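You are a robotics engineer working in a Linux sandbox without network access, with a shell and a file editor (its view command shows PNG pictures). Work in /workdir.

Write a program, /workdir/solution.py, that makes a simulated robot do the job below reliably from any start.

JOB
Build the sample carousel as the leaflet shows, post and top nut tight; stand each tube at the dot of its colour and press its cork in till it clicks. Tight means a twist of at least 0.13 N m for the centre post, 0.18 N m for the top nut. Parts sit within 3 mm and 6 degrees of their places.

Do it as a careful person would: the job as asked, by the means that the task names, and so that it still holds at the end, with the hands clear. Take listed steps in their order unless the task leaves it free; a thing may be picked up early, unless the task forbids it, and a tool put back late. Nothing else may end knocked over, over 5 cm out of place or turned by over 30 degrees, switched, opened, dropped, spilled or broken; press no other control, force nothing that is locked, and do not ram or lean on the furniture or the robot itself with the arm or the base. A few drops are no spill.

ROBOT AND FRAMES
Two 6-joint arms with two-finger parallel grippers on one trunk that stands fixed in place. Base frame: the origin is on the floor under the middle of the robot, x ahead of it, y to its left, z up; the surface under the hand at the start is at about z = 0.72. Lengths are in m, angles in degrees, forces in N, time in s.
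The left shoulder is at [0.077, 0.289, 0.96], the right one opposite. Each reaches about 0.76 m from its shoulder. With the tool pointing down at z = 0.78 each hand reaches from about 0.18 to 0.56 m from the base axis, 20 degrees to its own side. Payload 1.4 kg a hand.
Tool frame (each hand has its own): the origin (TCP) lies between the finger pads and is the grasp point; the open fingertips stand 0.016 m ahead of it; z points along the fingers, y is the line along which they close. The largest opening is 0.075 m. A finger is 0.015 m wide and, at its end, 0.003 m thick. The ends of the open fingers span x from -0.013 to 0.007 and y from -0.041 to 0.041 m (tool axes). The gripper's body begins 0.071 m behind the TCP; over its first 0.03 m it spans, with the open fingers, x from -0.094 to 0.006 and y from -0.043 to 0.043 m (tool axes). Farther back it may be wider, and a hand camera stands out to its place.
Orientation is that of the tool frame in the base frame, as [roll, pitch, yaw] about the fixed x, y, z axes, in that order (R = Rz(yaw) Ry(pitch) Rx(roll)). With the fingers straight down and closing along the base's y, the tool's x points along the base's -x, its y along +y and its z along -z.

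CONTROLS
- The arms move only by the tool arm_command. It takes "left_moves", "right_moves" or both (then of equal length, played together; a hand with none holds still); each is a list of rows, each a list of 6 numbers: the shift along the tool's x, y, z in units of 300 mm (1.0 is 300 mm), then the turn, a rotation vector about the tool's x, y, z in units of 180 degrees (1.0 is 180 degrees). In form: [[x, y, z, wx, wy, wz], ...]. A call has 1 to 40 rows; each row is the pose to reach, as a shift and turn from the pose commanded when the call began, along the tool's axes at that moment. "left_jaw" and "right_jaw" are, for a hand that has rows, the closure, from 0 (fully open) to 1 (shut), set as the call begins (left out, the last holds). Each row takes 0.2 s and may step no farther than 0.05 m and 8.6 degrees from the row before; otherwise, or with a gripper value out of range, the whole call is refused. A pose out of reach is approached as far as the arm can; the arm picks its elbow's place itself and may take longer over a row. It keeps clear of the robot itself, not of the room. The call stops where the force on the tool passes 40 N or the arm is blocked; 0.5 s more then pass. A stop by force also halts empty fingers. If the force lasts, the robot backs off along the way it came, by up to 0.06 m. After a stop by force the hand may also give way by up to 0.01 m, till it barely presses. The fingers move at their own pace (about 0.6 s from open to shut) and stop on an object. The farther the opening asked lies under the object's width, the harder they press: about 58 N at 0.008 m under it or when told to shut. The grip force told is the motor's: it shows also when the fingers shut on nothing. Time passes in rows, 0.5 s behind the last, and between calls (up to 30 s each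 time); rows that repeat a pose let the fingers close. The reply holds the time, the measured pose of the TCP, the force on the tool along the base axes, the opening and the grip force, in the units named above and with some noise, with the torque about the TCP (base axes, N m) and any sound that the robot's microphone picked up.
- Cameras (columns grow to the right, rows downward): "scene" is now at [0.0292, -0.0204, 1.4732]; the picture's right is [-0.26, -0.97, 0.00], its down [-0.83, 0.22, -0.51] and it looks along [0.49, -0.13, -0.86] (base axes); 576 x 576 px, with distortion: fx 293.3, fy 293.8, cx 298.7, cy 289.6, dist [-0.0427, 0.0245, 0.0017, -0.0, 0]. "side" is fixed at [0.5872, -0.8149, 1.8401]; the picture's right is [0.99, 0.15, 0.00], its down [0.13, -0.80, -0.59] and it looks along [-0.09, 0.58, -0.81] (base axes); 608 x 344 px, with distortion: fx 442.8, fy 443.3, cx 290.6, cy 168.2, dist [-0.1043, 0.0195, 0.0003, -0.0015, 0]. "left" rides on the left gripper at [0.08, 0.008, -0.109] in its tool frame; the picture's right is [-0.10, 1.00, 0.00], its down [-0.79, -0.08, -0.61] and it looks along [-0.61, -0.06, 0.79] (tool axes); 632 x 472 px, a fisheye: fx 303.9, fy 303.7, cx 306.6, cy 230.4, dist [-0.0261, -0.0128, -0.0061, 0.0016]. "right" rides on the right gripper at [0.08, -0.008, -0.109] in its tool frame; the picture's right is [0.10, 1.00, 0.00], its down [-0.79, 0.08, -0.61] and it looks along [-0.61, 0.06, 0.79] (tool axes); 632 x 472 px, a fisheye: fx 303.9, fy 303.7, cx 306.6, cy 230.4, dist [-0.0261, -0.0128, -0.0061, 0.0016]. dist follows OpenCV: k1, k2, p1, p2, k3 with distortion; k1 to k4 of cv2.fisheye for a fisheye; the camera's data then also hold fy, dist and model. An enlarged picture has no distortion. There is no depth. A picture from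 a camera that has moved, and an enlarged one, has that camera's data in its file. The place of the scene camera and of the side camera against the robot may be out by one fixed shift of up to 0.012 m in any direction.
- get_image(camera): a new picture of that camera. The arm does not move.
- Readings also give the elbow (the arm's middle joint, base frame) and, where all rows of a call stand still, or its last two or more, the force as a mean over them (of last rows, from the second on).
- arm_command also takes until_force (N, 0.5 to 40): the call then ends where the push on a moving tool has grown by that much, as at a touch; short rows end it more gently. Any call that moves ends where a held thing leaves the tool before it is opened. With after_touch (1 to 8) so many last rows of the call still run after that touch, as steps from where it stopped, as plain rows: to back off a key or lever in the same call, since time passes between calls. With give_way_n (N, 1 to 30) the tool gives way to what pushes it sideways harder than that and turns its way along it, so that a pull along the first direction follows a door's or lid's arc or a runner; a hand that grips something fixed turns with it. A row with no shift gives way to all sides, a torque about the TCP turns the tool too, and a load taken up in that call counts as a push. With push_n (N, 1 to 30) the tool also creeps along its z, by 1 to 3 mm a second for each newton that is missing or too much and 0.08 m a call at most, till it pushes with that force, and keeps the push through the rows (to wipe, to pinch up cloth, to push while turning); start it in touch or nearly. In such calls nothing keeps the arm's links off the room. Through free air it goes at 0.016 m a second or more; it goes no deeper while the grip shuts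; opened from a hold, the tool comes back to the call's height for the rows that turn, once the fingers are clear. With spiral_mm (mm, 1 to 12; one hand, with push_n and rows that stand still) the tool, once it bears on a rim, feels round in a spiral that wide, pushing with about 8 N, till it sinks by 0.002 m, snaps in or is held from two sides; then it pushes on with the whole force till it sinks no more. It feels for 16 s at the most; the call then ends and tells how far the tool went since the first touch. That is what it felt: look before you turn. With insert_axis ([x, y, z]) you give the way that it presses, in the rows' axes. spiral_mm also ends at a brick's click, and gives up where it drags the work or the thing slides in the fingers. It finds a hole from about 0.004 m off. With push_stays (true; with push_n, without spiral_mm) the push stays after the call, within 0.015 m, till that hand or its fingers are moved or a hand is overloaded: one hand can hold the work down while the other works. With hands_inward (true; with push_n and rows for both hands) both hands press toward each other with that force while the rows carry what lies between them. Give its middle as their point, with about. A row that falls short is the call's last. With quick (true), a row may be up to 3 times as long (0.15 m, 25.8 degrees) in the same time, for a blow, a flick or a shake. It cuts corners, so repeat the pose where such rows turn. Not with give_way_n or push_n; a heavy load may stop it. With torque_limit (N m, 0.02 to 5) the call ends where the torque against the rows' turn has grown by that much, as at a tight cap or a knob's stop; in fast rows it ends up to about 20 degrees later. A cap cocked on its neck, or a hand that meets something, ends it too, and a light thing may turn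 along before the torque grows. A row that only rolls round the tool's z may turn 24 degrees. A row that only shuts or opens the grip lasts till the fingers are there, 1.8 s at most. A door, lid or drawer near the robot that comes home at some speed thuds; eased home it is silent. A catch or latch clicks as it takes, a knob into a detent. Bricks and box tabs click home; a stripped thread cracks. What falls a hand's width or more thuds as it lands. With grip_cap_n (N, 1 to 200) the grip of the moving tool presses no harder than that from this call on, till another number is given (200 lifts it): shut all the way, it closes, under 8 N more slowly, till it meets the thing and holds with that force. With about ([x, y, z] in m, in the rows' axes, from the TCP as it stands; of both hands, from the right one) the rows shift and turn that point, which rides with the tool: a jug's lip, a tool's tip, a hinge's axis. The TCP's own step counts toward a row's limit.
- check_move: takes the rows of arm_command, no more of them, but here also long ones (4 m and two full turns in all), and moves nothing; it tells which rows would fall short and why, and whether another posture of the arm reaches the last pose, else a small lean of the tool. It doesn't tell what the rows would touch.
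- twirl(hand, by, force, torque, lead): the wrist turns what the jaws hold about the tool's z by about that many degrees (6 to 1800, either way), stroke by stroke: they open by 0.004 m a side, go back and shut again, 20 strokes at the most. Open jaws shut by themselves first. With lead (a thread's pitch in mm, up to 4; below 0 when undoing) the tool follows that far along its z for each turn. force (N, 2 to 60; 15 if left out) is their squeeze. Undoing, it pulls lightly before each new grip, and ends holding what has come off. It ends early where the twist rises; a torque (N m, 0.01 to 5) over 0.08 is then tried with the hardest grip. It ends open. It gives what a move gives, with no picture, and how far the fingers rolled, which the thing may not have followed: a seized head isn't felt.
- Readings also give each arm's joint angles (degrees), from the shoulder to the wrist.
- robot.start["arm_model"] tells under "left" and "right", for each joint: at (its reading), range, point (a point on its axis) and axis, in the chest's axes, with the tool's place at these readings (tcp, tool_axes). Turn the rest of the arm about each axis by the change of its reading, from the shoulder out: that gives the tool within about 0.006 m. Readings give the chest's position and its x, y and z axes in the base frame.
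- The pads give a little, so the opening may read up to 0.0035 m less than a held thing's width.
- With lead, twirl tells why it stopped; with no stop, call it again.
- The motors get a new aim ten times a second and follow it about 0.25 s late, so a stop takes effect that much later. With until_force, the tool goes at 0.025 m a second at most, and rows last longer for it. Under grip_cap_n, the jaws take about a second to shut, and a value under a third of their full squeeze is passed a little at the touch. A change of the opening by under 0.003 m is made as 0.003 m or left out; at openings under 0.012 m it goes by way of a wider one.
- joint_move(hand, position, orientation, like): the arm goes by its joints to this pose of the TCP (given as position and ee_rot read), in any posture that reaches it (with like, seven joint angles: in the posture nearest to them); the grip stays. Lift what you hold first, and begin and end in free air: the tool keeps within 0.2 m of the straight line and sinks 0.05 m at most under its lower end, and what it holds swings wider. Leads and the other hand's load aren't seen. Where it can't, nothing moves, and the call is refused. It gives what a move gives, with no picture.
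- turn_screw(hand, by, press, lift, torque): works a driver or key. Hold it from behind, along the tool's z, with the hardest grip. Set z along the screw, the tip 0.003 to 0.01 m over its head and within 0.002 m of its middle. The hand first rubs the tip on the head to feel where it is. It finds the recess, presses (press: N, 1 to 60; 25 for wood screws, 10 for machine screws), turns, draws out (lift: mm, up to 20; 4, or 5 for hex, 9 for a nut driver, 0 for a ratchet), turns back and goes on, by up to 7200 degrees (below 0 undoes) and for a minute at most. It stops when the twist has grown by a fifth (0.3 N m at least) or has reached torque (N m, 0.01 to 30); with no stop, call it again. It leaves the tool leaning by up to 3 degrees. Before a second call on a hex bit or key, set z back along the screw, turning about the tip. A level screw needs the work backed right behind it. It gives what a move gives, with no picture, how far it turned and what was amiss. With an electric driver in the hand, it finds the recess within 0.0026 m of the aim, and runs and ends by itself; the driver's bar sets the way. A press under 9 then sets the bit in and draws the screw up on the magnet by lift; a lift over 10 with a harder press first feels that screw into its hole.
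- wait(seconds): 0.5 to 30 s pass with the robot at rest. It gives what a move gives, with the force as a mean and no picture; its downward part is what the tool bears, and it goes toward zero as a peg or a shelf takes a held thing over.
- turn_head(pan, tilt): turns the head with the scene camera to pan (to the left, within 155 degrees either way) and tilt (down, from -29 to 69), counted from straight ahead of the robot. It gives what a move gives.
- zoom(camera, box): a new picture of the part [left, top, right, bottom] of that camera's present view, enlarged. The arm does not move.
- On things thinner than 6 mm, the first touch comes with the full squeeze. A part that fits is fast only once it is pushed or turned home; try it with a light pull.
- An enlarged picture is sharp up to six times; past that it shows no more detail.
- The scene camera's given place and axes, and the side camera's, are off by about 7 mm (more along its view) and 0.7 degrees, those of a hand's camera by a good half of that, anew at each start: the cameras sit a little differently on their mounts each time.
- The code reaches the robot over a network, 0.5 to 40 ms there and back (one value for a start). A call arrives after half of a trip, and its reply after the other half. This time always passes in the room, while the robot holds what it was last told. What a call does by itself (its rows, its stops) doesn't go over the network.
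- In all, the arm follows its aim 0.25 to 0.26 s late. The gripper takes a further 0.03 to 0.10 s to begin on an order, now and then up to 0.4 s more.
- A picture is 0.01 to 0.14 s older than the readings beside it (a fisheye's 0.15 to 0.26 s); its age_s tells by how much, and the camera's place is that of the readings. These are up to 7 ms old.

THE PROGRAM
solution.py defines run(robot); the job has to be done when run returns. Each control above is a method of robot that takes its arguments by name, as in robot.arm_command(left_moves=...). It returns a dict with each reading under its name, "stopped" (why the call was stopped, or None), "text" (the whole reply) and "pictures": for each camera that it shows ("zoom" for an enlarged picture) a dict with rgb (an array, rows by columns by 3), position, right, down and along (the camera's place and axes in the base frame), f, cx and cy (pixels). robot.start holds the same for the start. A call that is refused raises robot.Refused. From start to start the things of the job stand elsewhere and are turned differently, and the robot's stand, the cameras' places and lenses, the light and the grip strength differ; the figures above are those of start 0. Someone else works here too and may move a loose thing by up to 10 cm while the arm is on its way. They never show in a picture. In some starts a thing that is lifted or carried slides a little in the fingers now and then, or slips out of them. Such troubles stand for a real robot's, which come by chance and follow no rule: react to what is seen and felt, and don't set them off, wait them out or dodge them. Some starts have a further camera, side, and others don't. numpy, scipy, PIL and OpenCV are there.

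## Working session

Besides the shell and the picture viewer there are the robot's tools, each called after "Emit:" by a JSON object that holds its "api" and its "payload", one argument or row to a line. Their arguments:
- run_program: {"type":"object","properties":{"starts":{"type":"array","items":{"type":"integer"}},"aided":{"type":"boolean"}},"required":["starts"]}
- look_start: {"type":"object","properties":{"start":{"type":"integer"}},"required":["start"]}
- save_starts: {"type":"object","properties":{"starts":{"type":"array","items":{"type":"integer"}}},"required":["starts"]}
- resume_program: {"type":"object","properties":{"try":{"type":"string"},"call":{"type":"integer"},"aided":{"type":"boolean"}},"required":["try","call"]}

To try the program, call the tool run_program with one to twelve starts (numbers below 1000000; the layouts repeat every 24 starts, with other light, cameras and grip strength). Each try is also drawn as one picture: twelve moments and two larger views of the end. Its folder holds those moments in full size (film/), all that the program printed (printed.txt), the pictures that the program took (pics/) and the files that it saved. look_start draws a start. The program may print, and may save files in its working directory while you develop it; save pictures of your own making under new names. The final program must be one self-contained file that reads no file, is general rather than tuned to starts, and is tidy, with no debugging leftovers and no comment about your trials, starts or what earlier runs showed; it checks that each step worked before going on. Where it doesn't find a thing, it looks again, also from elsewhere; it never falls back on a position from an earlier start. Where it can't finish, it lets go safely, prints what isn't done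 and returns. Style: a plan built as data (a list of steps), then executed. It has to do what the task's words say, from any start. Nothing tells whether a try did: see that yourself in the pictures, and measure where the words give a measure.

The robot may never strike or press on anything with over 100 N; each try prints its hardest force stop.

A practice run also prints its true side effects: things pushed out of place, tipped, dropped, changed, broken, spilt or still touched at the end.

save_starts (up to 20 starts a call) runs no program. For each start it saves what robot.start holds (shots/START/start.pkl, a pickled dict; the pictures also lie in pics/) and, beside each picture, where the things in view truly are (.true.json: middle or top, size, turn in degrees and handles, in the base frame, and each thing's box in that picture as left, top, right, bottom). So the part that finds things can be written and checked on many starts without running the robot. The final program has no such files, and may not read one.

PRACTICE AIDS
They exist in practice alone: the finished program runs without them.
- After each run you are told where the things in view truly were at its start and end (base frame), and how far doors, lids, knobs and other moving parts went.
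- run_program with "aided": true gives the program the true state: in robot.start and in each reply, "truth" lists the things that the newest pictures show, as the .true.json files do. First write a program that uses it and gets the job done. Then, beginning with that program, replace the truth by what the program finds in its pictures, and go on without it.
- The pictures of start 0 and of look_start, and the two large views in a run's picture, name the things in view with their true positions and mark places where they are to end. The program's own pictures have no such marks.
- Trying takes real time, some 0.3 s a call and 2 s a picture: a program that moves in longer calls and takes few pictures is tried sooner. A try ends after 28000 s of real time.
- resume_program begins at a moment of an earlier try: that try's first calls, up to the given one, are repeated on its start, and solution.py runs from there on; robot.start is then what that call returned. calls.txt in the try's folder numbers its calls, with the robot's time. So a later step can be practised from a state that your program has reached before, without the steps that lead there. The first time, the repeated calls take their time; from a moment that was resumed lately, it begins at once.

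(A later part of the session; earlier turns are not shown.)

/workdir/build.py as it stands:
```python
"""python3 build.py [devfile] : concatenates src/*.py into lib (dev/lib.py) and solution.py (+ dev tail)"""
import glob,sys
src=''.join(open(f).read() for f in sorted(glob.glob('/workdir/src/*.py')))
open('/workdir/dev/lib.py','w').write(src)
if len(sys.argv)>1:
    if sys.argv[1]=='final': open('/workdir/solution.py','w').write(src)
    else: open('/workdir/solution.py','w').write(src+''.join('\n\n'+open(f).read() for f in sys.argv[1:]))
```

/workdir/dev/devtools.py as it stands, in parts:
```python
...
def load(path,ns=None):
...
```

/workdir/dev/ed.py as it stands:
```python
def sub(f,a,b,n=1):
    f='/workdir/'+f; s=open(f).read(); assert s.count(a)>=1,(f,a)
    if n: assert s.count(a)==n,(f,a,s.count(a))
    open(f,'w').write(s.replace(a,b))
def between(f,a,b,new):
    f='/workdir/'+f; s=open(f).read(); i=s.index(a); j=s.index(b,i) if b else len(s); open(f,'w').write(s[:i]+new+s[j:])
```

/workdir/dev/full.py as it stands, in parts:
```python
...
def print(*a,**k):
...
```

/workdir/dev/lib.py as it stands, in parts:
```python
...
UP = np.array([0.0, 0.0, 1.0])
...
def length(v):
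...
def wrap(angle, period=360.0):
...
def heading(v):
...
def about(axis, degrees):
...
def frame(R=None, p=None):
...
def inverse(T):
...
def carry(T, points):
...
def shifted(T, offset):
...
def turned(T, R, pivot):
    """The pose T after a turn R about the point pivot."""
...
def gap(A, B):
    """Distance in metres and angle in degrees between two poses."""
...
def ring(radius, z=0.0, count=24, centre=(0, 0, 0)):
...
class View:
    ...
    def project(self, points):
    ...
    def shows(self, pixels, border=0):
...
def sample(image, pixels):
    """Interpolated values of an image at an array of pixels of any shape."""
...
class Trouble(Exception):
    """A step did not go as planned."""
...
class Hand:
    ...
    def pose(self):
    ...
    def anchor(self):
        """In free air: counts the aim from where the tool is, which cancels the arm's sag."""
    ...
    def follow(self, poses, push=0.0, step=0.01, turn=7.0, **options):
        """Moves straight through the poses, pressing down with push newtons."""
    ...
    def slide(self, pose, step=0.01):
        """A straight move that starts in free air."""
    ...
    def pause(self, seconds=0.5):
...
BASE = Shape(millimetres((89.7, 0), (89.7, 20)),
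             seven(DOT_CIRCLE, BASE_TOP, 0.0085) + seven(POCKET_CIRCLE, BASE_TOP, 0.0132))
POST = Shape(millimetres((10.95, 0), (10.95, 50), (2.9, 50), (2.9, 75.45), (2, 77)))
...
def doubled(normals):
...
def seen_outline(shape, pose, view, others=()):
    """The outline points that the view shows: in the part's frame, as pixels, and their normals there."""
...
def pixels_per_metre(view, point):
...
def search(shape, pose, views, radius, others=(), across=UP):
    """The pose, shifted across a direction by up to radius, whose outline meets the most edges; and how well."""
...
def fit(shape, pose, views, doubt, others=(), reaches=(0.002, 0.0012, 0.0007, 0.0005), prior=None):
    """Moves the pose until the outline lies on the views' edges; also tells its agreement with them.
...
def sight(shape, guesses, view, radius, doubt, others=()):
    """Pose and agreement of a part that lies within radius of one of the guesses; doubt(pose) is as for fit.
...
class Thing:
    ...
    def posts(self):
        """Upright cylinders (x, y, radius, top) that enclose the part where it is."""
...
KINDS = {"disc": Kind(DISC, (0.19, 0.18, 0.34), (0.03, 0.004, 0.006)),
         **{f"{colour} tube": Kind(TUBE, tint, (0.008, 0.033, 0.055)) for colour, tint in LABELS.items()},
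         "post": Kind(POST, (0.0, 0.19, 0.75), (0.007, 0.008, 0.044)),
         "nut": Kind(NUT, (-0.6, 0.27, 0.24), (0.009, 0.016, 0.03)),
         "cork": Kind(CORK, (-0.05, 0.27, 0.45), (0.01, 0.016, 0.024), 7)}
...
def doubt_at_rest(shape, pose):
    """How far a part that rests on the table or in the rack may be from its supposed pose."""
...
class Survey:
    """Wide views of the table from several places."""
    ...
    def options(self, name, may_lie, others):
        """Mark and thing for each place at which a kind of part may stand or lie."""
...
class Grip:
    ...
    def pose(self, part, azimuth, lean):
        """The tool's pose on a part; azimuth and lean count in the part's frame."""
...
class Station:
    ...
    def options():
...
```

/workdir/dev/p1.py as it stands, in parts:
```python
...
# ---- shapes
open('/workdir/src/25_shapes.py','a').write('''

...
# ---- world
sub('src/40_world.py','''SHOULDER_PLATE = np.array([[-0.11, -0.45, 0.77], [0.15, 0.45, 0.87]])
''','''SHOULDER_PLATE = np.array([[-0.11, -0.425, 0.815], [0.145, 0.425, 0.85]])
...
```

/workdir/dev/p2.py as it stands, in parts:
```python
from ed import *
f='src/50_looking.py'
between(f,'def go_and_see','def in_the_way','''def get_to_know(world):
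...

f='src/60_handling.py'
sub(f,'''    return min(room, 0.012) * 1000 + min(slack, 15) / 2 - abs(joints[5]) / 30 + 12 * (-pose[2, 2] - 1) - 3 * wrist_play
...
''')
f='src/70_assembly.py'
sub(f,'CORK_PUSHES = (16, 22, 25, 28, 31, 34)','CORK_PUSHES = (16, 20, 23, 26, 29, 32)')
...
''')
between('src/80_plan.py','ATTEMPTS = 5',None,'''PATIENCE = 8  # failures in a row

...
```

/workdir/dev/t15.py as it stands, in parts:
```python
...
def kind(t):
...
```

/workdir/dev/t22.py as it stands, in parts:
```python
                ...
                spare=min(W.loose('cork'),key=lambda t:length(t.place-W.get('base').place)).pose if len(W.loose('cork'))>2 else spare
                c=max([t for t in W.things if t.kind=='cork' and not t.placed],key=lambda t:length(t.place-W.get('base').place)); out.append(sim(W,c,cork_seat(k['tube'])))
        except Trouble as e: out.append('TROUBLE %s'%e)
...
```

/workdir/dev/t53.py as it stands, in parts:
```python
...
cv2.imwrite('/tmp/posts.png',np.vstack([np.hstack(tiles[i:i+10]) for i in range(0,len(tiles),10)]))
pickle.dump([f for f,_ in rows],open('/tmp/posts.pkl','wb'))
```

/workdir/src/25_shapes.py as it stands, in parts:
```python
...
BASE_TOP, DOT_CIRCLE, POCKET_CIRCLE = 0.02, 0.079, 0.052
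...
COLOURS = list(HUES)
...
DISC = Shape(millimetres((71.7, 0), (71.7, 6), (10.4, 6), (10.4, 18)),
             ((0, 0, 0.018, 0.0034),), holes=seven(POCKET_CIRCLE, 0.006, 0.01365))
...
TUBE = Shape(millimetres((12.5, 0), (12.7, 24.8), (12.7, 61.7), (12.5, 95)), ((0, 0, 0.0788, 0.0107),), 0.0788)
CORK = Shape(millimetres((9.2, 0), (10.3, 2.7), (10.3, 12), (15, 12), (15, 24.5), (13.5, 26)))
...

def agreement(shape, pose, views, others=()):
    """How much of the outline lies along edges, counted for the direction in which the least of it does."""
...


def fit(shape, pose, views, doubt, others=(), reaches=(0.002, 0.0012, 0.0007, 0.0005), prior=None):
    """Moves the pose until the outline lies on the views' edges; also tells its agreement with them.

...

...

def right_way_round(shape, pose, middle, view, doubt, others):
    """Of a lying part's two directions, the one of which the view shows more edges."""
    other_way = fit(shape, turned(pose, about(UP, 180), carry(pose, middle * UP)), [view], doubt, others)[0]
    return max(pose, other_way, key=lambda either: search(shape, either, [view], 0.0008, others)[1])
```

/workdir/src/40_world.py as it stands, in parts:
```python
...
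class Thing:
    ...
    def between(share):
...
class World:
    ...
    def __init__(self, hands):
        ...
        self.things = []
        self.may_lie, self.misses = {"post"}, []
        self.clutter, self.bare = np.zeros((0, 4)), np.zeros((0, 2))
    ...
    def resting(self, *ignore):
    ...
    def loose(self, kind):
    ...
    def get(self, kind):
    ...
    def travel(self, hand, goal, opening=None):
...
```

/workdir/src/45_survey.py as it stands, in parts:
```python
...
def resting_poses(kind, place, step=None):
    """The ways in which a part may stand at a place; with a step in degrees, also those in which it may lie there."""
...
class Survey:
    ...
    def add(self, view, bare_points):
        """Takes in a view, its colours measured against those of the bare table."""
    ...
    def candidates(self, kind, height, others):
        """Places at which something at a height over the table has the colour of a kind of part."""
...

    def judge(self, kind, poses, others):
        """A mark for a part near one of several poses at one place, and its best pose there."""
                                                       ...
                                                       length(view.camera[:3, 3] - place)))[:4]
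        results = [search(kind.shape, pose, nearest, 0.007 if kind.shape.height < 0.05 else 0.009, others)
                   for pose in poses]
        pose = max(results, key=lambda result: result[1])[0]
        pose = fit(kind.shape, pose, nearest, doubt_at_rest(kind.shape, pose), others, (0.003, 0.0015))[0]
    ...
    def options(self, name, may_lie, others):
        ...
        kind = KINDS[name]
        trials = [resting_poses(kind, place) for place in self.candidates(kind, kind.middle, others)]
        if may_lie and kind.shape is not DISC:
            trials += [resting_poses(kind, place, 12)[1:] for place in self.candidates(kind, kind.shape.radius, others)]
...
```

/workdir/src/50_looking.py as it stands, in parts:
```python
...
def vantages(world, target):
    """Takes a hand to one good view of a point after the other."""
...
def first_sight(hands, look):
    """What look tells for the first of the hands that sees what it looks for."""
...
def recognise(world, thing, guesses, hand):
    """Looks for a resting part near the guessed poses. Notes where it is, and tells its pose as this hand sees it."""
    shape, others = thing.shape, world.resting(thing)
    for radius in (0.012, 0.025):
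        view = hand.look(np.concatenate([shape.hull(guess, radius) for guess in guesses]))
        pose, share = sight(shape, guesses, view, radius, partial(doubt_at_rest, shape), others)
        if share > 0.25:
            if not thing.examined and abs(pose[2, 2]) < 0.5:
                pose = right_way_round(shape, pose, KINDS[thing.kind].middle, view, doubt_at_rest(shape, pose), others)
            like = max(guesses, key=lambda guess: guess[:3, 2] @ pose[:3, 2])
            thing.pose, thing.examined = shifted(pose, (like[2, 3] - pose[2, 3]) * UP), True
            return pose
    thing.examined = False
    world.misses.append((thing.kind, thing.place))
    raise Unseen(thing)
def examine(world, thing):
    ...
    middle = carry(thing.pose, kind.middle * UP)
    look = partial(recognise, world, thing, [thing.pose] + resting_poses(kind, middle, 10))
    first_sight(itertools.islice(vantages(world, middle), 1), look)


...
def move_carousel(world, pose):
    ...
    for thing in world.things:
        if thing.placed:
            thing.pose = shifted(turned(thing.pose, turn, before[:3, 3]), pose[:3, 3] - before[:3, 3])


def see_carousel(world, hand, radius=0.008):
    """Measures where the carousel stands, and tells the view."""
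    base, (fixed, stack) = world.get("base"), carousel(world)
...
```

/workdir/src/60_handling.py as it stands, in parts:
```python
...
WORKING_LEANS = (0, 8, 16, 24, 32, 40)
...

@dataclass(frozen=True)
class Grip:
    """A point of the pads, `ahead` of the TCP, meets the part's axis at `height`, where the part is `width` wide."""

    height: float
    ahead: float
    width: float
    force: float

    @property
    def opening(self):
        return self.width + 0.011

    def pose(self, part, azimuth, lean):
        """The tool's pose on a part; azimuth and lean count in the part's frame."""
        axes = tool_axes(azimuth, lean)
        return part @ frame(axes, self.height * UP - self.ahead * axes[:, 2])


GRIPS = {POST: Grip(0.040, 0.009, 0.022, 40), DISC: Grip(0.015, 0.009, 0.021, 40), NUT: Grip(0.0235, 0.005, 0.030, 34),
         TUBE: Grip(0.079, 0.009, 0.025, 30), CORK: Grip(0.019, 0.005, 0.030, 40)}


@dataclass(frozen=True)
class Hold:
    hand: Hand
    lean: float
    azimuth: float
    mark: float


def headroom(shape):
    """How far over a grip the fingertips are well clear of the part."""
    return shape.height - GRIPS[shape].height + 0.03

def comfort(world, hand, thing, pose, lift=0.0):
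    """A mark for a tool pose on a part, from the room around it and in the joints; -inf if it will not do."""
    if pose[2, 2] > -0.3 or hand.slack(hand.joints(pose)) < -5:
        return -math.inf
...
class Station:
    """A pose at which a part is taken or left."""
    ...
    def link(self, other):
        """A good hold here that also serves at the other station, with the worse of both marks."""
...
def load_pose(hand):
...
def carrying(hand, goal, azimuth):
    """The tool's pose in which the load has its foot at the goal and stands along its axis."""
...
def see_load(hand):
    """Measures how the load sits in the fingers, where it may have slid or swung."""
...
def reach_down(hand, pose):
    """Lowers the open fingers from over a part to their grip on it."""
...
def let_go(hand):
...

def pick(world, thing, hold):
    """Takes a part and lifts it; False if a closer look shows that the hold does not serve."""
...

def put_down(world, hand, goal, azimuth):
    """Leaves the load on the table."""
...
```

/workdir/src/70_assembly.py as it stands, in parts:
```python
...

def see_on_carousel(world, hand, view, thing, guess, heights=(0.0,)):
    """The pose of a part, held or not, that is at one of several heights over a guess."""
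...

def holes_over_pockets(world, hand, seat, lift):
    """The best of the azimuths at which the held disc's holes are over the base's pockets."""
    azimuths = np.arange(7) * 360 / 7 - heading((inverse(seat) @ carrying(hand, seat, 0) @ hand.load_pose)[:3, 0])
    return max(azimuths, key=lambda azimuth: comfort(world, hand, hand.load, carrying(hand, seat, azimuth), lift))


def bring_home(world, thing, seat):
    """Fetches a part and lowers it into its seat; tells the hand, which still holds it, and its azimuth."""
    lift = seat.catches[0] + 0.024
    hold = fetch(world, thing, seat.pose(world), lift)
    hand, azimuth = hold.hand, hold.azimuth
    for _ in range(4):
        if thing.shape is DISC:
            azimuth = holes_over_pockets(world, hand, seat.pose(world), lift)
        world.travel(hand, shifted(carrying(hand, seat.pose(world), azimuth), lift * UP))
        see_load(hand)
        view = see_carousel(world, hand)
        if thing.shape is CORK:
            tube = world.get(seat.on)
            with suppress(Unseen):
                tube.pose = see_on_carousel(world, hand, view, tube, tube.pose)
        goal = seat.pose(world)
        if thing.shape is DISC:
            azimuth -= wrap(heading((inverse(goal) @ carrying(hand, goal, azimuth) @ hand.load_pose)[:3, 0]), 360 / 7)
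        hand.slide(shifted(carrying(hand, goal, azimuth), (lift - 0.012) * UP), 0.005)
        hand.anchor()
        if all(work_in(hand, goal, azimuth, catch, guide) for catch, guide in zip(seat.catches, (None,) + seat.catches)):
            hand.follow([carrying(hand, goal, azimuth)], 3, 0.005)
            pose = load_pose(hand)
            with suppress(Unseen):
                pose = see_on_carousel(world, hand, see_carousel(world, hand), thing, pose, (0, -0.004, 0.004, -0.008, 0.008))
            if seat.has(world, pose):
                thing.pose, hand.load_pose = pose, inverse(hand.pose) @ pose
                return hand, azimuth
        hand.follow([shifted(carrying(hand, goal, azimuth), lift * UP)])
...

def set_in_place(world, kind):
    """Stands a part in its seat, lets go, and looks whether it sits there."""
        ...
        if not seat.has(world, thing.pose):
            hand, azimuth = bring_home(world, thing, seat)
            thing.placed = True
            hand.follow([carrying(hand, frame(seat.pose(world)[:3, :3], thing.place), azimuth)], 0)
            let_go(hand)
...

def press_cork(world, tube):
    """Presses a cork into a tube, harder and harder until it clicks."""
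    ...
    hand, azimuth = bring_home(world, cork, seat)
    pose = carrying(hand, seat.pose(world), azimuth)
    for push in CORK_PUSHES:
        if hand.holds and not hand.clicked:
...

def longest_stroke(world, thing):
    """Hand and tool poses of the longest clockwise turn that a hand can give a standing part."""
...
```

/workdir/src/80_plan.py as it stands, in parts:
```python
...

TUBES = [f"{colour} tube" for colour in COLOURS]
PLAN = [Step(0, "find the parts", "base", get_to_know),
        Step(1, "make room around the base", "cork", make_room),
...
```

View /tmp/posts.png

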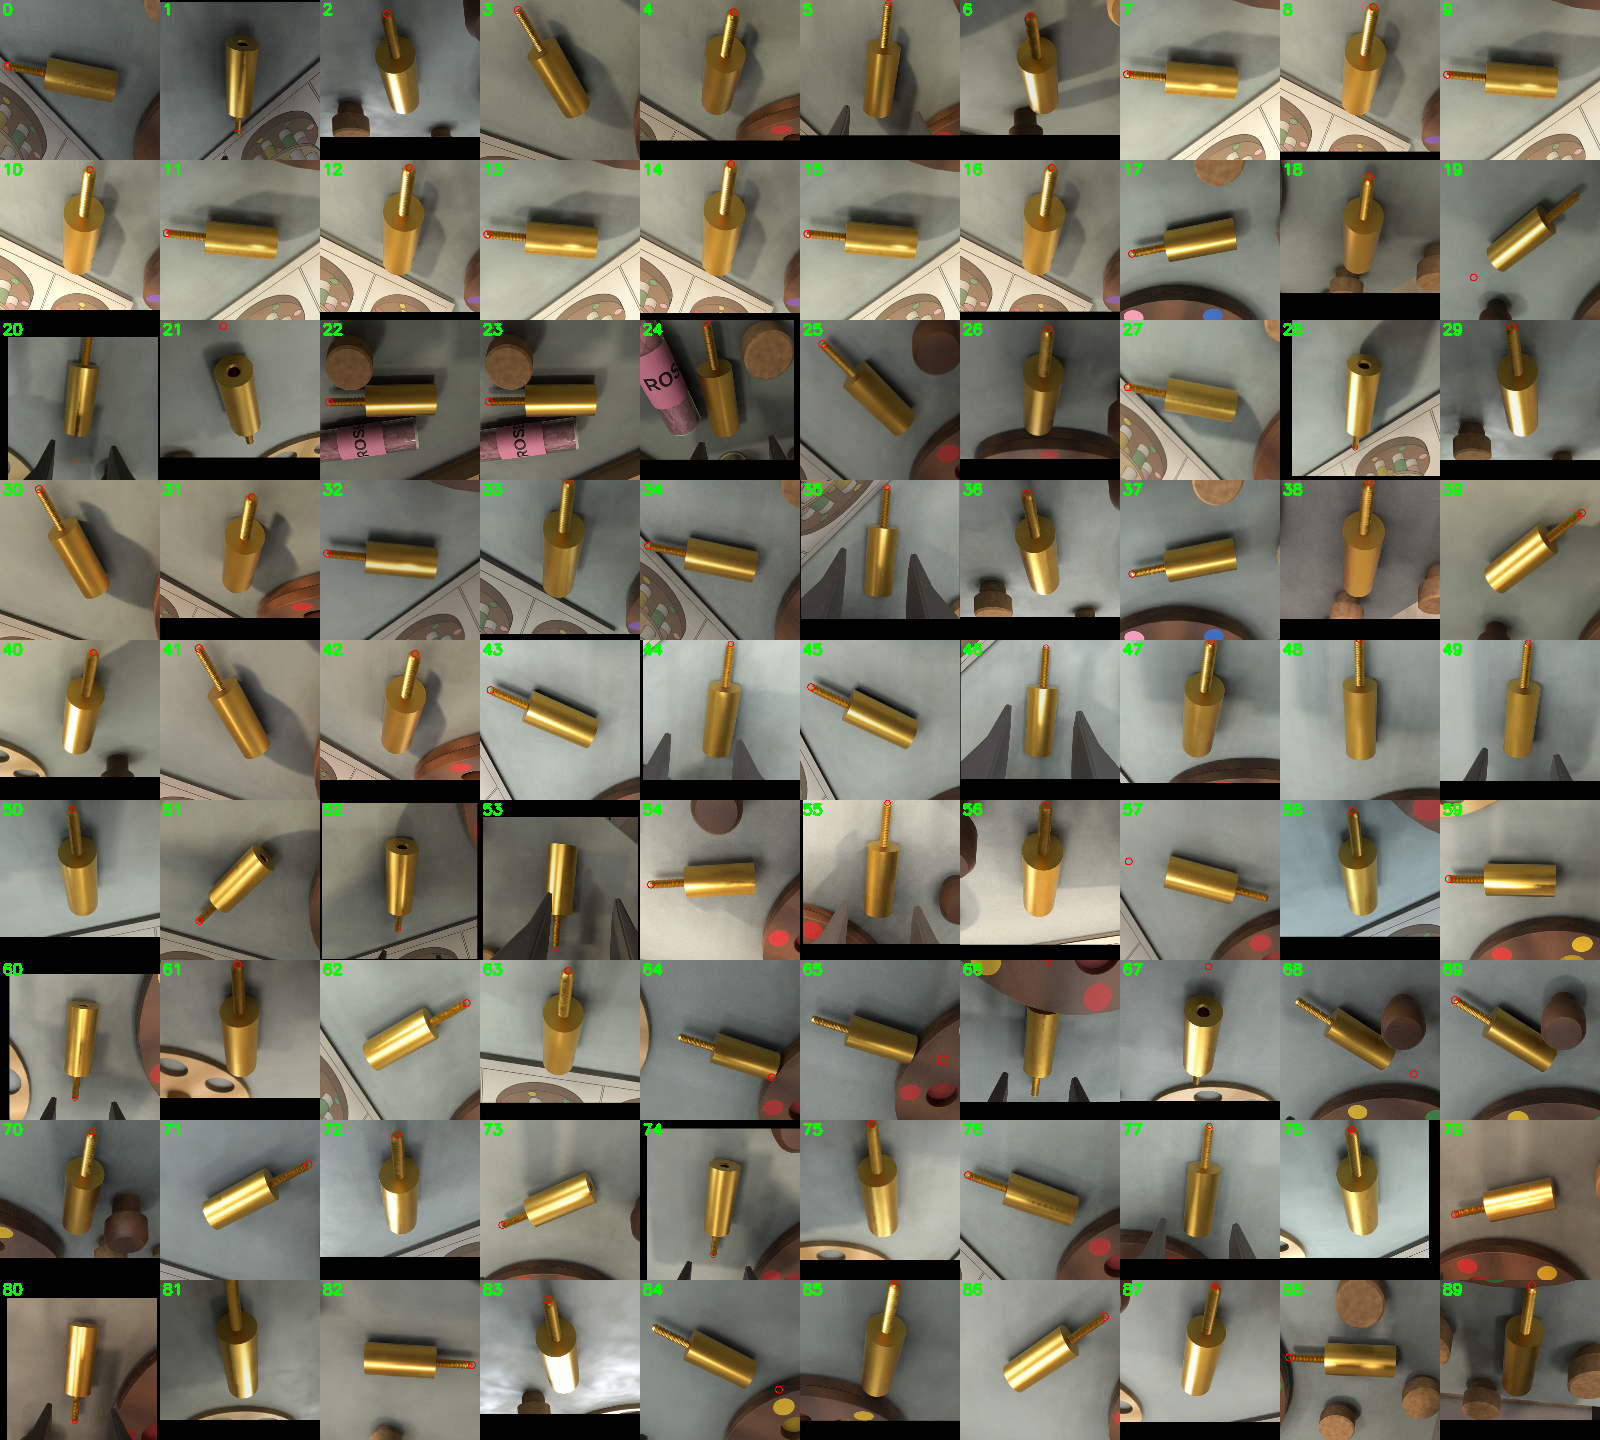

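```bash
cd /workdir/dev; cat > t54.py <<'E'
from devtools import *; from lib import *
fs=pickle.load(open('/tmp/posts.pkl','rb')); wrong={19,20,21,57,64,65,66,67,68,84}
def along(shape,pose,view,others):
    local,pixels,normals=seen_outline(shape,pose,view,others)
    edges=view.edges(max(1,round(0.0003*pixels_per_metre(view,pose[:3,3]))))
    return local,(sample(edges,pixels)*doubled(normals)).sum(1)
R=[]
for i,f in enumerate(fs):
    d=load(f,globals()); v=d['view']; p=d['pose']; o=d['others']; dt=doubt_at_rest(POST,p)
    for t in o: t.shape=BASE if t.kind=='base' else KINDS[t.kind].shape
    q=fit(POST,turned(p,about(UP,180),carry(p,.026*UP)),[v],dt,o)[0]
    if i in wrong: p,q=q,p
    s=[search(POST,x,[v],.0008,o)[1] for x in (p,q)]
    A=[along(POST,x,v,o) for x in (p,q)]
    ev=[(a-.35).sum() for l,a in A]; st=[(a-.35)[l[:,2]>.052].sum() for l,a in A]
    R.append((i,f[14:],s[0]-s[1],ev[0]-ev[1],st[0]-st[1],st[0],st[1]))
for k,n in ((2,'mean'),(3,'sum'),(4,'stud')):
    print(n); [print('  ',r[0],r[1],np.round(r[2:],2)) for r in sorted(R,key=lambda r:r[k])[:8]]
E
python3 t54.py; grep -n "POST" ../runs/029_start85/dev.log | head -30
```

```text
mean
   65 029_start85/sg/0091_POST_recog.pkl [ -0.23 -21.52   5.52   5.52   0.  ]
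   64 029_start85/sg/0090_POST_recog.pkl [ -0.15 -23.84 -19.44 -14.89   4.54]
   68 029_start85/sg/0175_POST_recog.pkl [ -0.12 -21.27  18.02   7.17 -10.86]
   19 025_start26/sg/0090_POST_recog.pkl [ -0.04 -26.08  15.68   2.08 -13.6 ]
   66 029_start85/sg/0094_POST_recog.pkl [-0.02 15.29 14.1  14.1   0.  ]
   84 029_start93/sg/0090_POST_recog.pkl [  0.01 -18.46  23.53   7.19 -16.34]
   83 029_start92/sg/0095_POST_recog.pkl [ 0.02 21.79 22.33 18.37 -3.96]
   18 025_start25/sg/0097_POST_recog.pkl [ 0.03 22.98 17.22 12.82 -4.41]
sum
   19 025_start26/sg/0090_POST_recog.pkl [ -0.04 -26.08  15.68   2.08 -13.6 ]
   64 029_start85/sg/0090_POST_recog.pkl [ -0.15 -23.84 -19.44 -14.89   4.54]
   65 029_start85/sg/0091_POST_recog.pkl [ -0.23 -21.52   5.52   5.52   0.  ]
   68 029_start85/sg/0175_POST_recog.pkl [ -0.12 -21.27  18.02   7.17 -10.86]
   84 029_start93/sg/0090_POST_recog.pkl [  0.01 -18.46  23.53   7.19 -16.34]
   20 025_start26/sg/0093_POST_recog.pkl [  0.14  -5.63  20.82   8.76 -12.06]
   66 029_start85/sg/0094_POST_recog.pkl [-0.02 15.29 14.1  14.1   0.  ]
   7 024_start33/sg/0108_POST_recog.pkl [ 0.12 20.33 20.2  12.22 -7.98]
stud
   64 029_start85/sg/0090_POST_recog.pkl [ -0.15 -23.84 -19.44 -14.89   4.54]
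   65 029_start85/sg/0091_POST_recog.pkl [ -0.23 -21.52   5.52   5.52   0.  ]
   66 029_start85/sg/0094_POST_recog.pkl [-0.02 15.29 14.1  14.1   0.  ]
   19 025_start26/sg/0090_POST_recog.pkl [ -0.04 -26.08  15.68   2.08 -13.6 ]
   46 028_start76/sg/0139_POST_recog.pkl [ 0.13 50.8  16.69  7.85 -8.84]
   18 025_start25/sg/0097_POST_recog.pkl [ 0.03 22.98 17.22 12.82 -4.41]
   68 029_start85/sg/0175_POST_recog.pkl [ -0.12 -21.27  18.02   7.17 -10.86]
   28 025_start48/sg/0092_POST_recog.pkl [ 0.25 46.11 18.33 11.44 -6.88]
59:  [90] fit POST_recog -0.04 at [ 505.4 -197.9  730.9] moved [ 0.   7.5 -1.6  0.2  0.   0. ]
60:  [91] fit POST_recog 0.56 at [ 520.5 -176.6  730.4] moved [  0.6  -0.7  23.2 -18.9   0.1   0. ]
63:  [94] fit POST_recog 0.85 at [ 519.7 -174.   730.9] moved [ 0.   0.8  2.6 -0.2  0.1  0. ]
69:  [101] fit POST_load 0.32 at [ 520.5 -173.1  772.6] moved [-0.5 -1.2 -1.1  0.2  0.3 -0. ]
72:  [104] fit POST_load 0.30 at [ 471.4 -205.1  761.6] moved [ 0.  -0.1 -0.1  0.   0.   0. ]
80:  [112] fit POST_recog 0.56 at [ 468.  -206.4  730. ] moved [ 1.   1.   2.2 -0.2  0.1  0. ]
86:  [119] fit POST_load 0.48 at [ 460.4 -201.8  752.7] moved [ 10.6  -0.7   7.1  -1.8 -15.5  -0.2]
89:  [122] fit POST_load 0.65 at [ 462.1 -138.2  740.2] moved [  6.4  -1.7 -11.1  -0.9  -4.9  -0.2]
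97:  [130] fit POST_recog 0.03 at [ 452.6 -149.   719.4] moved [-6.3  7.4 -0.6 -0.  -0.  -0. ]
98:  [131] fit POST_recog -0.03 at [ 456.2 -149.6  719.4] moved [-6.3  3.7 -0.6 -0.   0.  -0. ]
123:  [175] fit POST_recog 0.57 at [ 423.7 -153.3  731.4] moved [-0.5 -0.1 -1.5 -1.2 -0.  -0. ]
148:  [218] fit POST_recog 0.63 at [ 428.5 -103.   731.7] moved [-0.6  0.1  0.4 -1.  -0.   0. ]
151:  [221] fit POST_recog 0.63 at [ 427.3 -103.6  731.2] moved [-0.1 -1.1  0.8  0.1 -0.  -0. ]
157:  [228] fit POST_load 0.69 at [ 426.9 -104.2  771. ] moved [ 0.5 -2.2  1.6 -0.5  0.  -0. ]
160:  [231] fit POST_load 0.70 at [ 365.3 -146.3  748.3] moved [ 0.   0.1  0.2  0.  -0.   0. ]
168:  [239] fit POST_recog 0.67 at [ 358.1 -145.   719.9] moved [ 3.5  0.2 -0.1 -0.   0.1 -0. ]
173:  [245] fit POST_load 0.67 at [ 350.5 -148.4  751.3] moved [ 1.5  0.7 -0.7 -0.1  0.3  0. ]
175:  [248] fit POST_load 0.73 at [534.4 -33.5 784.4] moved [ 0.1  0.1  0.1  0.  -0.   0. ]
183:  [255] fit POST_on_ca 0.70 at [529.5 -35.2 742.5] moved [-1.3 -1.4 -0.2 -0.8  0.5  0. ]
188:  [260] fit POST_on_ca 0.66 at [531.1 -34.9 743.3] moved [-0.2 -0.1 -0.1 -0.2  0.1  0. ]
193:  [263] fit POST_on_ca 0.64 at [531.9 -36.4 744. ] moved [-0.2  0.3  0.4 -0.2 -0.3 -0. ]
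239:  [309] fit POST_on_ca 0.64 at [531.9 -36.9 742.9] moved [-0.1  0.1 -1.  -0.1 -0.   0. ]
284:  [354] fit POST_on_ca 0.60 at [533.  -36.8 741.6] moved [-0.  -0.  -1.3 -0.   0.  -0. ]
314:  [384] fit POST_on_ca 0.65 at [532.4 -37.5 741.4] moved [ 0.   0.  -0.5  0.  -0.1 -0. ]
```

```bash
cd /workdir/dev; cat > t54.py <<'E'
from devtools import *; from lib import *
fs=pickle.load(open('/tmp/posts.pkl','rb')); wrong={19,20,21,57,64,65,66,67,68,84}
def along(shape,pose,view,others):
    local,pixels,normals=seen_outline(shape,pose,view,others)
    edges=view.edges(max(1,round(0.0003*pixels_per_metre(view,pose[:3,3]))))
    return local,(sample(edges,pixels)*doubled(normals)).sum(1)
R=[]
for i,f in enumerate(fs):
    d=load(f,globals()); v=d['view']; p=d['pose']; o=d['others']; dt=partial(doubt_at_rest,POST)
    if d['share']<.25: continue
    for t in o: t.shape=BASE if t.kind=='base' else KINDS[t.kind].shape
    q=sight(POST,[turned(p,about(UP,180),carry(p,.025*UP))],v,.004,dt,o)[0]
    p2=sight(POST,[turned(q,about(UP,180),carry(q,.025*UP))],v,.004,dt,o)[0]
    for p,q in ((p,q),(p2,q)):
        if i in wrong: p,q=q,p
        s=[search(POST,x,[v],.0008,o)[1] for x in (p,q)]
        A=[along(POST,x,v,o) for x in (p,q)]
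        ev=[(a-.35).sum() for l,a in A]; st=[(a-.35)[l[:,2]>.052].sum() for l,a in A]
        R.append((i,f[14:],s[0]-s[1],ev[0]-ev[1],st[0]-st[1],st[0],st[1],1e3*length(carry(p,.025*UP)-carry(q,.025*UP))))
for k,n in ((2,'mean'),(3,'sum'),(4,'stud')):
    print(n); [print('  ',r[0],r[1],np.round(r[2:],2)) for r in sorted(R,key=lambda r:r[k])[:8]]
E
python3 t54.py
```

```text
mean
   65 029_start85/sg/0091_POST_recog.pkl [-0.03 14.62  9.91  9.91  0.    0.01]
   65 029_start85/sg/0091_POST_recog.pkl [-0.03 14.67  9.91  9.91  0.    0.22]
   66 029_start85/sg/0094_POST_recog.pkl [-0.02 15.29 14.1  14.1   0.    0.36]
   66 029_start85/sg/0094_POST_recog.pkl [-0.02 15.32 14.1  14.1   0.    0.25]
   83 029_start92/sg/0095_POST_recog.pkl [ 0.02 21.6  22.26 18.3  -3.96  0.88]
   83 029_start92/sg/0095_POST_recog.pkl [ 0.02 21.75 22.33 18.37 -3.96  0.92]
   18 025_start25/sg/0097_POST_recog.pkl [ 0.03 22.93 17.22 12.82 -4.4   0.05]
   18 025_start25/sg/0097_POST_recog.pkl [ 0.03 23.05 17.35 12.96 -4.4   0.18]
sum
   65 029_start85/sg/0091_POST_recog.pkl [-0.03 14.62  9.91  9.91  0.    0.01]
   65 029_start85/sg/0091_POST_recog.pkl [-0.03 14.67  9.91  9.91  0.    0.22]
   66 029_start85/sg/0094_POST_recog.pkl [-0.02 15.29 14.1  14.1   0.    0.36]
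   66 029_start85/sg/0094_POST_recog.pkl [-0.02 15.32 14.1  14.1   0.    0.25]
   46 028_start76/sg/0139_POST_recog.pkl [ 0.08 20.67 15.34  7.85 -7.49  0.01]
   5 024_start27/sg/0097_POST_recog.pkl [ 0.07 20.72 19.34 12.27 -7.07  0.2 ]
   5 024_start27/sg/0097_POST_recog.pkl [ 0.07 20.77 19.5  12.43 -7.07  0.16]
   46 028_start76/sg/0139_POST_recog.pkl [ 0.08 20.96 15.61  8.12 -7.49  0.04]
stud
   65 029_start85/sg/0091_POST_recog.pkl [-0.03 14.67  9.91  9.91  0.    0.22]
   65 029_start85/sg/0091_POST_recog.pkl [-0.03 14.62  9.91  9.91  0.    0.01]
   66 029_start85/sg/0094_POST_recog.pkl [-0.02 15.29 14.1  14.1   0.    0.36]
   66 029_start85/sg/0094_POST_recog.pkl [-0.02 15.32 14.1  14.1   0.    0.25]
   46 028_start76/sg/0139_POST_recog.pkl [ 0.08 20.67 15.34  7.85 -7.49  0.01]
   46 028_start76/sg/0139_POST_recog.pkl [ 0.08 20.96 15.61  8.12 -7.49  0.04]
   1 024_start24/sg/0092_POST_recog.pkl [ 0.15 33.18 16.73 10.32 -6.41  0.08]
   1 024_start24/sg/0092_POST_recog.pkl [ 0.15 33.05 16.88 10.47 -6.41  0.2 ]
```

```bash
cd /workdir; cp -r src src_bak9; cat > dev/e50.py <<'E'
import sys; sys.path.insert(0,'/workdir/dev')
from ed import *
f='src/25_shapes.py'
between(f,'def agreement(','def fit(','''def on_edges(shape, pose, view, others):
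    """For each outline point that the view shows, how well it lies along an edge (up to 1), and its normal."""
    _, pixels, normals = seen_outline(shape, pose, view, others)
    edges = view.edges(max(1, round(0.0003 * pixels_per_metre(view, pose[:3, 3]))))
    return (sample(edges, pixels) * doubled(normals)).sum(1), normals


def agreement(shape, pose, views, others=()):
    """How much of the outline lies along edges, counted for the direction in which the least of it does."""
    shares = []
    for marks, normals in (on_edges(shape, pose, view, others) for view in views):
        if len(marks) >= 15:
            weights = (normals @ ring(1.0, 0, 24)[:12, :2].T) ** 4
            shares.append((marks @ weights / (weights.sum(0) + 1)).min())
    return float(np.mean(shares)) if shares else 0.0


''')
between(f,'def right_way_round(',None,'''def right_way_round(shape, pose, middle, view, doubt, others):
    """Of a lying part's two directions, the one for which the view shows more edges and lacks fewer."""
    other_way = sight(shape, [turned(pose, about(UP, 180), carry(pose, middle * UP))], view, 0.005, doubt, others)[0]
    return max(pose, other_way, key=lambda either: (on_edges(shape, either, view, others)[0] - 0.35).sum())
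''')
f='src/45_survey.py'
sub(f,'''        results = [search(kind.shape, pose, nearest, 0.007 if kind.shape.height < 0.05 else 0.009, others)
                   for pose in poses]
''','''        radius = 0.03 if kind.shape is DISC else 0.007 if kind.shape.height < 0.05 else 0.009
        results = [search(kind.shape, pose, nearest, radius, others) for pose in poses]
''')
f='src/50_looking.py'
sub(f,'''    shape, others = thing.shape, world.resting(thing)
''','''    shape, others, doubt = thing.shape, world.resting(thing), partial(doubt_at_rest, thing.shape)
''')
sub(f,'radius, partial(doubt_at_rest, shape), others)','radius, doubt, others)')
sub(f,'''            if not thing.examined and abs(pose[2, 2]) < 0.5:
                pose = right_way_round(shape, pose, KINDS[thing.kind].middle, view, doubt_at_rest(shape, pose), others)
''','''            if abs(pose[2, 2]) < 0.5:
                pose = right_way_round(shape, pose, KINDS[thing.kind].middle, view, doubt, others)
''')
sub(f,'''    thing.examined = False
    world.misses''','''    thing.placed = thing.examined = False
    world.misses''')
sub(f,'''    look = partial(recognise, world, thing, [thing.pose] + resting_poses(kind, middle, 10))
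    first_sight(itertools.islice(vantages(world, middle), 1), look)
''','''    for hand in itertools.islice(vantages(world, middle), 1):
        recognise(world, thing, [thing.pose] + resting_poses(kind, middle, 10), hand)
''')
f='src/60_handling.py'
sub(f,'pose[2, 2] > -0.3','pose[2, 2] > -0.2')
sub(f,'DISC: Grip(0.015, 0.009, 0.021, 40)','DISC: Grip(0.015, 0.009, 0.0225, 40)')
between(f,'def pick(','def put_down(','''def grasp(world, thing, hold):
    """Closes a hand on a part; False if a closer look shows that the hold does not serve."""
    hand, grip = hold.hand, GRIPS[thing.shape]
    world.travel(hand, shifted(grip.pose(thing.pose, hold.azimuth, hold.lean), headroom(thing.shape) * UP), grip.opening)
    seen = recognise(world, thing, [thing.pose], hand)
    pose = grip.pose(thing.pose, hold.azimuth, hold.lean)
    if gap(hand.pose, pose)[1] > 25 or comfort(world, hand, thing, pose) == -math.inf:
        return False
    reach_down(hand, grip.pose(seen, hold.azimuth, hold.lean))
    close_on(hand, thing)
    hand.load, hand.load_pose, hand.clicked = thing, inverse(hand.pose) @ seen, False
    return True


def pick(world, thing, hold):
    """Takes a part and lifts it; False if the hold does not serve."""
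    if not grasp(world, thing, hold):
        return False
    lift_clear(world, hold.hand, 0.04)
    see_load(hold.hand)
    return True


''')
f='src/70_assembly.py'
between(f,'@dataclass(frozen=True)\nclass Seat','def see_on_carousel','''@dataclass(frozen=True)
class Seat:
    """Where a part belongs, in the base's frame.

    `catches` are the heights over the seat at which its foot has to find a hole or a stud, from the top down;
    `rest` is the most by which it may stay over the seat when it has found them all.
    """

    place: tuple
    catches: tuple
    rest: float

    @property
    def lift(self):
        return self.catches[0] + 0.024

    def pose(self, world):
        return world.get("base").pose @ frame(p=self.place)

    def has(self, world, pose):
        offset = carry(inverse(self.pose(world)), pose[:3, 3])
        return offset[2] < self.rest and length(offset[:2]) < 0.005


TUBES = [f"{colour} tube" for colour in COLOURS]
POCKETS = dict(zip(TUBES, ring(POCKET_CIRCLE, 0.01, 7)))
SEATS = {"post": Seat((0, 0, 0.0206), (0.0114,), 0.006),
         "disc": Seat((0, 0, 0.0706), (0.027,), 0.003),
         "nut": Seat((0, 0, 0.0886), (0.009,), 0.007),
         **{tube: Seat(tuple(place), (0.0666, 0.01), 0.005) for tube, place in POCKETS.items()}}
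CORK_SEATS = {tube: Seat(tuple(place + 0.083 * UP), (0.012,), 0.006) for tube, place in POCKETS.items()}


''')
between(f,'def holes_over_pockets','def set_in_place','''def holes_over_pockets(world, hand, seat, lift):
    """The best of the azimuths at which the held disc's holes are over the base's pockets."""
    azimuths = np.arange(7) * 360 / 7 - heading((inverse(seat) @ carrying(hand, seat, 0) @ hand.load_pose)[:3, 0])
    return max(azimuths, key=lambda azimuth: comfort(world, hand, hand.load, carrying(hand, seat, azimuth), lift))


def bring_home(world, thing, seat):
    """Fetches a part and lowers it into its seat; tells the hand, which still holds it, and its azimuth."""
    hold = fetch(world, thing, seat.pose(world), seat.lift)
    hand, azimuth = hold.hand, hold.azimuth
    for _ in range(4):
        if thing.shape is DISC:
            azimuth = holes_over_pockets(world, hand, seat.pose(world), seat.lift)
        world.travel(hand, shifted(carrying(hand, seat.pose(world), azimuth), seat.lift * UP))
        see_load(hand)
        see_carousel(world, hand)
        goal = seat.pose(world)
        if thing.shape is DISC:
            azimuth -= wrap(heading((inverse(goal) @ carrying(hand, goal, azimuth) @ hand.load_pose)[:3, 0]), 360 / 7)
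        hand.slide(shifted(carrying(hand, goal, azimuth), (seat.lift - 0.012) * UP), 0.005)
        hand.anchor()
        if all(work_in(hand, goal, azimuth, catch, guide) for catch, guide in zip(seat.catches, (None,) + seat.catches)):
            hand.follow([carrying(hand, goal, azimuth)], 3, 0.005)
            pose = load_pose(hand)
            with suppress(Unseen):
                pose = see_on_carousel(world, hand, see_carousel(world, hand), thing, pose, (0, -0.004, 0.004, -0.008, 0.008))
            if seat.has(world, pose) or thing.shape is CORK and hand.clicked:
                thing.pose, thing.placed, hand.load_pose = pose, True, inverse(hand.pose) @ pose
                return hand, azimuth
        hand.follow([shifted(carrying(hand, goal, azimuth), seat.lift * UP)])
    raise Trouble(f"the {thing.kind} does not go in")


''')
sub(f,'''            hand, azimuth = bring_home(world, thing, seat)
            thing.placed = True
''','''            hand, azimuth = bring_home(world, thing, seat)
''')
sub(f,'''        if thing.placed:
            return
    raise Trouble(f"the {kind} does not stay in its place")
''','''        if thing.placed:
            if thing.shape is TUBE:  # its pocket tells its place better than its faint glass does
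                thing.pose = seat.pose(world)
            return
    raise Trouble(f"the {kind} does not stay in its place")
''')
between(f,'def press_cork(','def longest_stroke','''def cork_in_mouth(world, seat):
    """Gets a hand onto a cork in a tube's mouth: one that is there already, or else the farthest loose one."""
    for cork in world.things:
        if cork.shape is CORK and cork.placed and seat.has(world, cork.pose):
            station = Station(world, cork, cork.pose, WORKING_LEANS)
            hold = station.link(station)
            if hold.hand is None or not grasp(world, cork, hold):
                raise Trouble("no grip takes the cork that is not home yet")
            return hold.hand, hold.azimuth
    if not world.loose("cork"):
        raise Trouble("no further cork is to be seen")
    return bring_home(world, max(world.loose("cork"), key=lambda cork: length(cork.place - world.get("base").place)), seat)


def press_cork(world, tube):
    """Presses a cork into a tube, harder and harder until it clicks."""
    if tube in world.corked:
        return
    seat = CORK_SEATS[tube]
    hand, azimuth = cork_in_mouth(world, seat)
    hand.load.pose, pose = seat.pose(world), carrying(hand, seat.pose(world), azimuth)
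    for push in CORK_PUSHES:
        if hand.holds and not hand.clicked:
            with suppress(Stopped):
                hand.follow([pose], push, 0.008)
                hand.pause()
    if hand.clicked:
        world.corked.add(tube)
    hand.follow([pose], 0)
    let_go(hand)
    if tube not in world.corked:
        raise Trouble(f"the cork of the {tube} does not click")


''')
sub('src/40_world.py','self.may_lie, self.misses = {"post"}, []','self.may_lie, self.misses, self.corked = {"post"}, [], set()')
sub('src/80_plan.py','TUBES = [f"{colour} tube" for colour in COLOURS]\n','')
sub('dev/t22.py',"cork_seat(k['tube'])","CORK_SEATS[k['tube']]")
E
python3 dev/e50.py; grep -n "0\.3" dev/t23.py; sed -i 's/pose\[2, *2\] *> *-0\?\.3/pose[2,2]>-.2/' dev/t23.py; python3 build.py; cd dev; python3 -c "import lib"; grep -n "\.3\b" t23.py; cat t15.py
```

```text
6:    leeway = np.interp(c[:, 2] - TABLE, [0.02, 0.08, 0.3, 0.34], [0.025, 0.06, 0.06, 0.09])
6:    leeway = np.interp(c[:, 2] - TABLE, [0.02, 0.08, 0.3, 0.34], [0.025, 0.06, 0.06, 0.09])
20:            if P[2,2]>-.3 or h.slack(h.joints(P))<-25: continue
from data import *; import time,sys,copy
NAMES={'mint':'green','chamomile':'yellow','hibiscus':'red','lavender':'purple','marigold':'orange','cornflower':'blue','rose':'pink'}
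def kind(t):
    n=t['name']; w=n.split()
    return NAMES[w[0]]+' tube' if w[0] in NAMES else w[-1]
if __name__=='__main__':
  for s in map(int,sys.argv[1:]):
    H,cal,V,T=survey(s); t0=time.time()
    S=Survey([v for t,v in V if t=='survey'],cal.base); base=Thing('base',BASE,cal.base,True)
    F=S.find({n:k.count+1 for n,k in KINDS.items()},[base],{'post'},[]); out=[]; cnt={}; th_=[base]
    for th,m in F:
        cnt[th.kind]=cnt.get(th.kind,0)+1
        mid=carry(th.pose,UP*th.shape.height/2); d=min(length((mid-t['at'])[:2]) for t in T if kind(t)==th.kind)*1e3
        if cnt[th.kind]>KINDS[th.kind].count: out.append('(%s %d)'%(th.kind[:3],m*100) if m>.1 else '')
        else:
            th_.append(th)
            if th.kind!='cork' or cnt['cork']==7: out.append('%s %d%s'%(th.kind[:3],m*100,'!%d'%d if d>7 and th.kind!='cork' else ''))
    print(s,' '.join(o for o in out if o),'%.0fs'%(time.time()-t0),flush=True)
    W=World(H); W.things=th_; W.clutter=S.clutter(th_); W.fence(S.table_yaw()); print("   yaw %.1f"%S.table_yaw(),T[0]["dyaw"]); W.bare=S.bare(th_)
    for h in H: h.robot=None; h.reply={k:v for k,v in h.reply.items() if k!='pictures'}
    os.makedirs('w',exist_ok=True); dump(W,f'w/{s}.pkl')
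```

```bash
cd /workdir; python3 - <<'E'
import sys; sys.path.insert(0,'/workdir/dev')
from ed import *
f='src/70_assembly.py'
sub(f,'''    hand.load.pose, pose = seat.pose(world), carrying(hand, seat.pose(world), azimuth)
''','''    pose = carrying(hand, seat.pose(world), azimuth)
''')
sub(f,'''        world.corked.add(tube)
''','''        world.corked.add(tube)
        hand.load.pose = seat.pose(world)
''')
sub('dev/t23.py','P[2,2]>-.3','P[2,2]>-.2')
E
python3 build.py; cd dev; cat > t55.py <<'E'
"""disc in saved first surveys"""
from devtools import *; from lib import *; import time
for r in sorted(glob.glob('/workdir/runs/02[89]_*'))[int(sys.argv[1])::2]:
    f=sorted(glob.glob(r+'/sv/*.pkl'))[0]; d=load(f,globals()); t0=time.time()
    S=Survey(d['views'],d['base']); base=Thing('base',BASE,d['base'],True)
    o=sorted(S.options('disc',False,[base]),key=lambda x:-x[0])
    g=[load(x,globals()) for x in sorted(glob.glob(r+'/sg/*DISC_recog*'))]; g=[x for x in g if x['share']>.25][0]
    print(r[-7:],' '.join('%.2f:%.0fmm'%(m,1e3*length((t.place-g['pose'][:3,3])[:2])) for m,t in o[:4]),'old %.0f'%(1e3*length((g['guesses'][0]-g['pose'])[:2,3])),'%.0fs'%(time.time()-t0),flush=True)
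E
(python3 t55.py 0 > /tmp/a0 &  python3 t55.py 1 > /tmp/a1; wait); cat /tmp/a0 /tmp/a1
```

```text
start72 0.66:1mm 0.08:545mm 0.08:640mm 0.05:325mm old 2 25s
start74 0.64:2mm 0.09:493mm 0.06:375mm 0.06:221mm old 1 26s
start76 0.69:2mm 0.08:490mm 0.07:631mm 0.04:337mm old 2 25s
start78 0.72:3mm 0.08:220mm 0.07:581mm 0.07:513mm old 3 22s
start80 0.67:3mm 0.09:608mm 0.06:527mm 0.04:338mm old 3 27s
start82 0.72:3mm 0.07:367mm 0.06:204mm 0.05:490mm old 3 26s
start84 0.69:1mm 0.08:568mm 0.07:421mm 0.05:387mm old 1 26s
start86 0.68:3mm 0.10:511mm 0.06:341mm 0.05:184mm old 3 26s
start88 0.73:1mm 0.09:516mm 0.06:637mm 0.05:213mm old 1 23s
start90 0.69:2mm 0.17:306mm 0.09:604mm 0.08:493mm old 2 25s
start92 0.61:2mm 0.09:510mm 0.08:255mm 0.07:272mm old 4 25s
start94 0.66:3mm 0.08:560mm 0.07:297mm 0.06:214mm old 3 26s
start73 0.69:3mm 0.11:490mm 0.05:342mm 0.05:314mm old 3 26sTraceback (most recent call last):
  File "/workdir/dev/t55.py", line 7, in <module>
    g=[load(x,globals()) for x in sorted(glob.glob(r+'/sg/*DISC_recog*'))]; g=[x for x in g if x['share']>.25][0]
                                                                              ~~~~~~~~~~~~~~~~~~~~~~~~~~~~~~~~^^^
IndexError: list index out of range
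```

```bash
cd /workdir; python3 - <<'E'
import sys; sys.path.insert(0,'/workdir/dev')
from ed import *
f='src/45_survey.py'
between(f,'    def judge(','        pose = max(results','''    def nearest(self, place):
        """The four views that show a place best."""
        return sorted(self.views, key=lambda view: (not view.shows(view.project(place), 20),
                                                    length(view.camera[:3, 3] - place)))[:4]

    def judge(self, kind, poses, others):
        """A mark for a part near one of several poses at one place, and its best pose there."""
        place = poses[0][:3, 3]
        nearest = self.nearest(place)
        results = [search(kind.shape, pose, nearest, 0.007 if kind.shape.height < 0.05 else 0.009, others)
                   for pose in poses]
''')
sub(f,'''        trials = [resting_poses(kind, place) for place in self.candidates(kind, kind.middle, others)]
''','''        places = self.candidates(kind, kind.middle, others)
        if kind.shape is DISC:  # its rim tells its middle better than its colour does
            places = [search(DISC, frame(p=place), self.nearest(place), 0.04, others)[0][:3, 3] for place in places]
        trials = [resting_poses(kind, place) for place in places]
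''')
sub('dev/t55.py',"g=[x for x in g if x['share']>.25][0]","g=[x for x in g if x['share']>.25]\n    if not g: continue\n    g=g[0]")
E
python3 build.py; cd dev; (python3 t55.py 0 > /tmp/a0 &  python3 t55.py 1 > /tmp/a1; wait); cat /tmp/a0 /tmp/a1
```

```text
start72 0.66:1mm 0.07:664mm 0.06:534mm 0.05:284mm old 2 8s
start74 0.64:2mm 0.09:492mm 0.06:211mm 0.05:383mm old 1 9s
start76 0.69:2mm 0.10:496mm 0.06:587mm 0.04:327mm old 2 8s
start78 0.72:3mm 0.07:513mm 0.07:566mm 0.07:335mm old 3 7s
start80 0.66:3mm 0.08:637mm 0.06:515mm 0.04:341mm old 3 8s
start82 0.72:3mm 0.08:367mm 0.06:473mm 0.06:210mm old 3 8s
start84 0.68:1mm 0.08:562mm 0.04:393mm 0.04:737mm old 1 7s
start86 0.68:3mm 0.11:514mm 0.07:342mm 0.04:182mm old 3 7s
start88 0.73:1mm 0.07:497mm 0.06:630mm 0.06:217mm old 1 7s
start90 0.68:2mm 0.17:306mm 0.10:509mm 0.07:608mm old 2 7s
start92 0.61:3mm 0.09:510mm 0.08:245mm 0.06:274mm old 4 8s
start94 0.66:4mm 0.09:582mm 0.07:297mm 0.05:196mm old 3 8s
start73 0.69:3mm 0.09:492mm 0.06:334mm 0.05:327mm old 3 8sTraceback (most recent call last):
  File "/workdir/dev/t55.py", line 4, in <module>
    f=sorted(glob.glob(r+'/sv/*.pkl'))[0]; d=load(f,globals()); t0=time.time()
      ~~~~~~~~~~~~~~~~~~~~~~~~~~~~~~~~^^^
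IndexError: list index out of range
```

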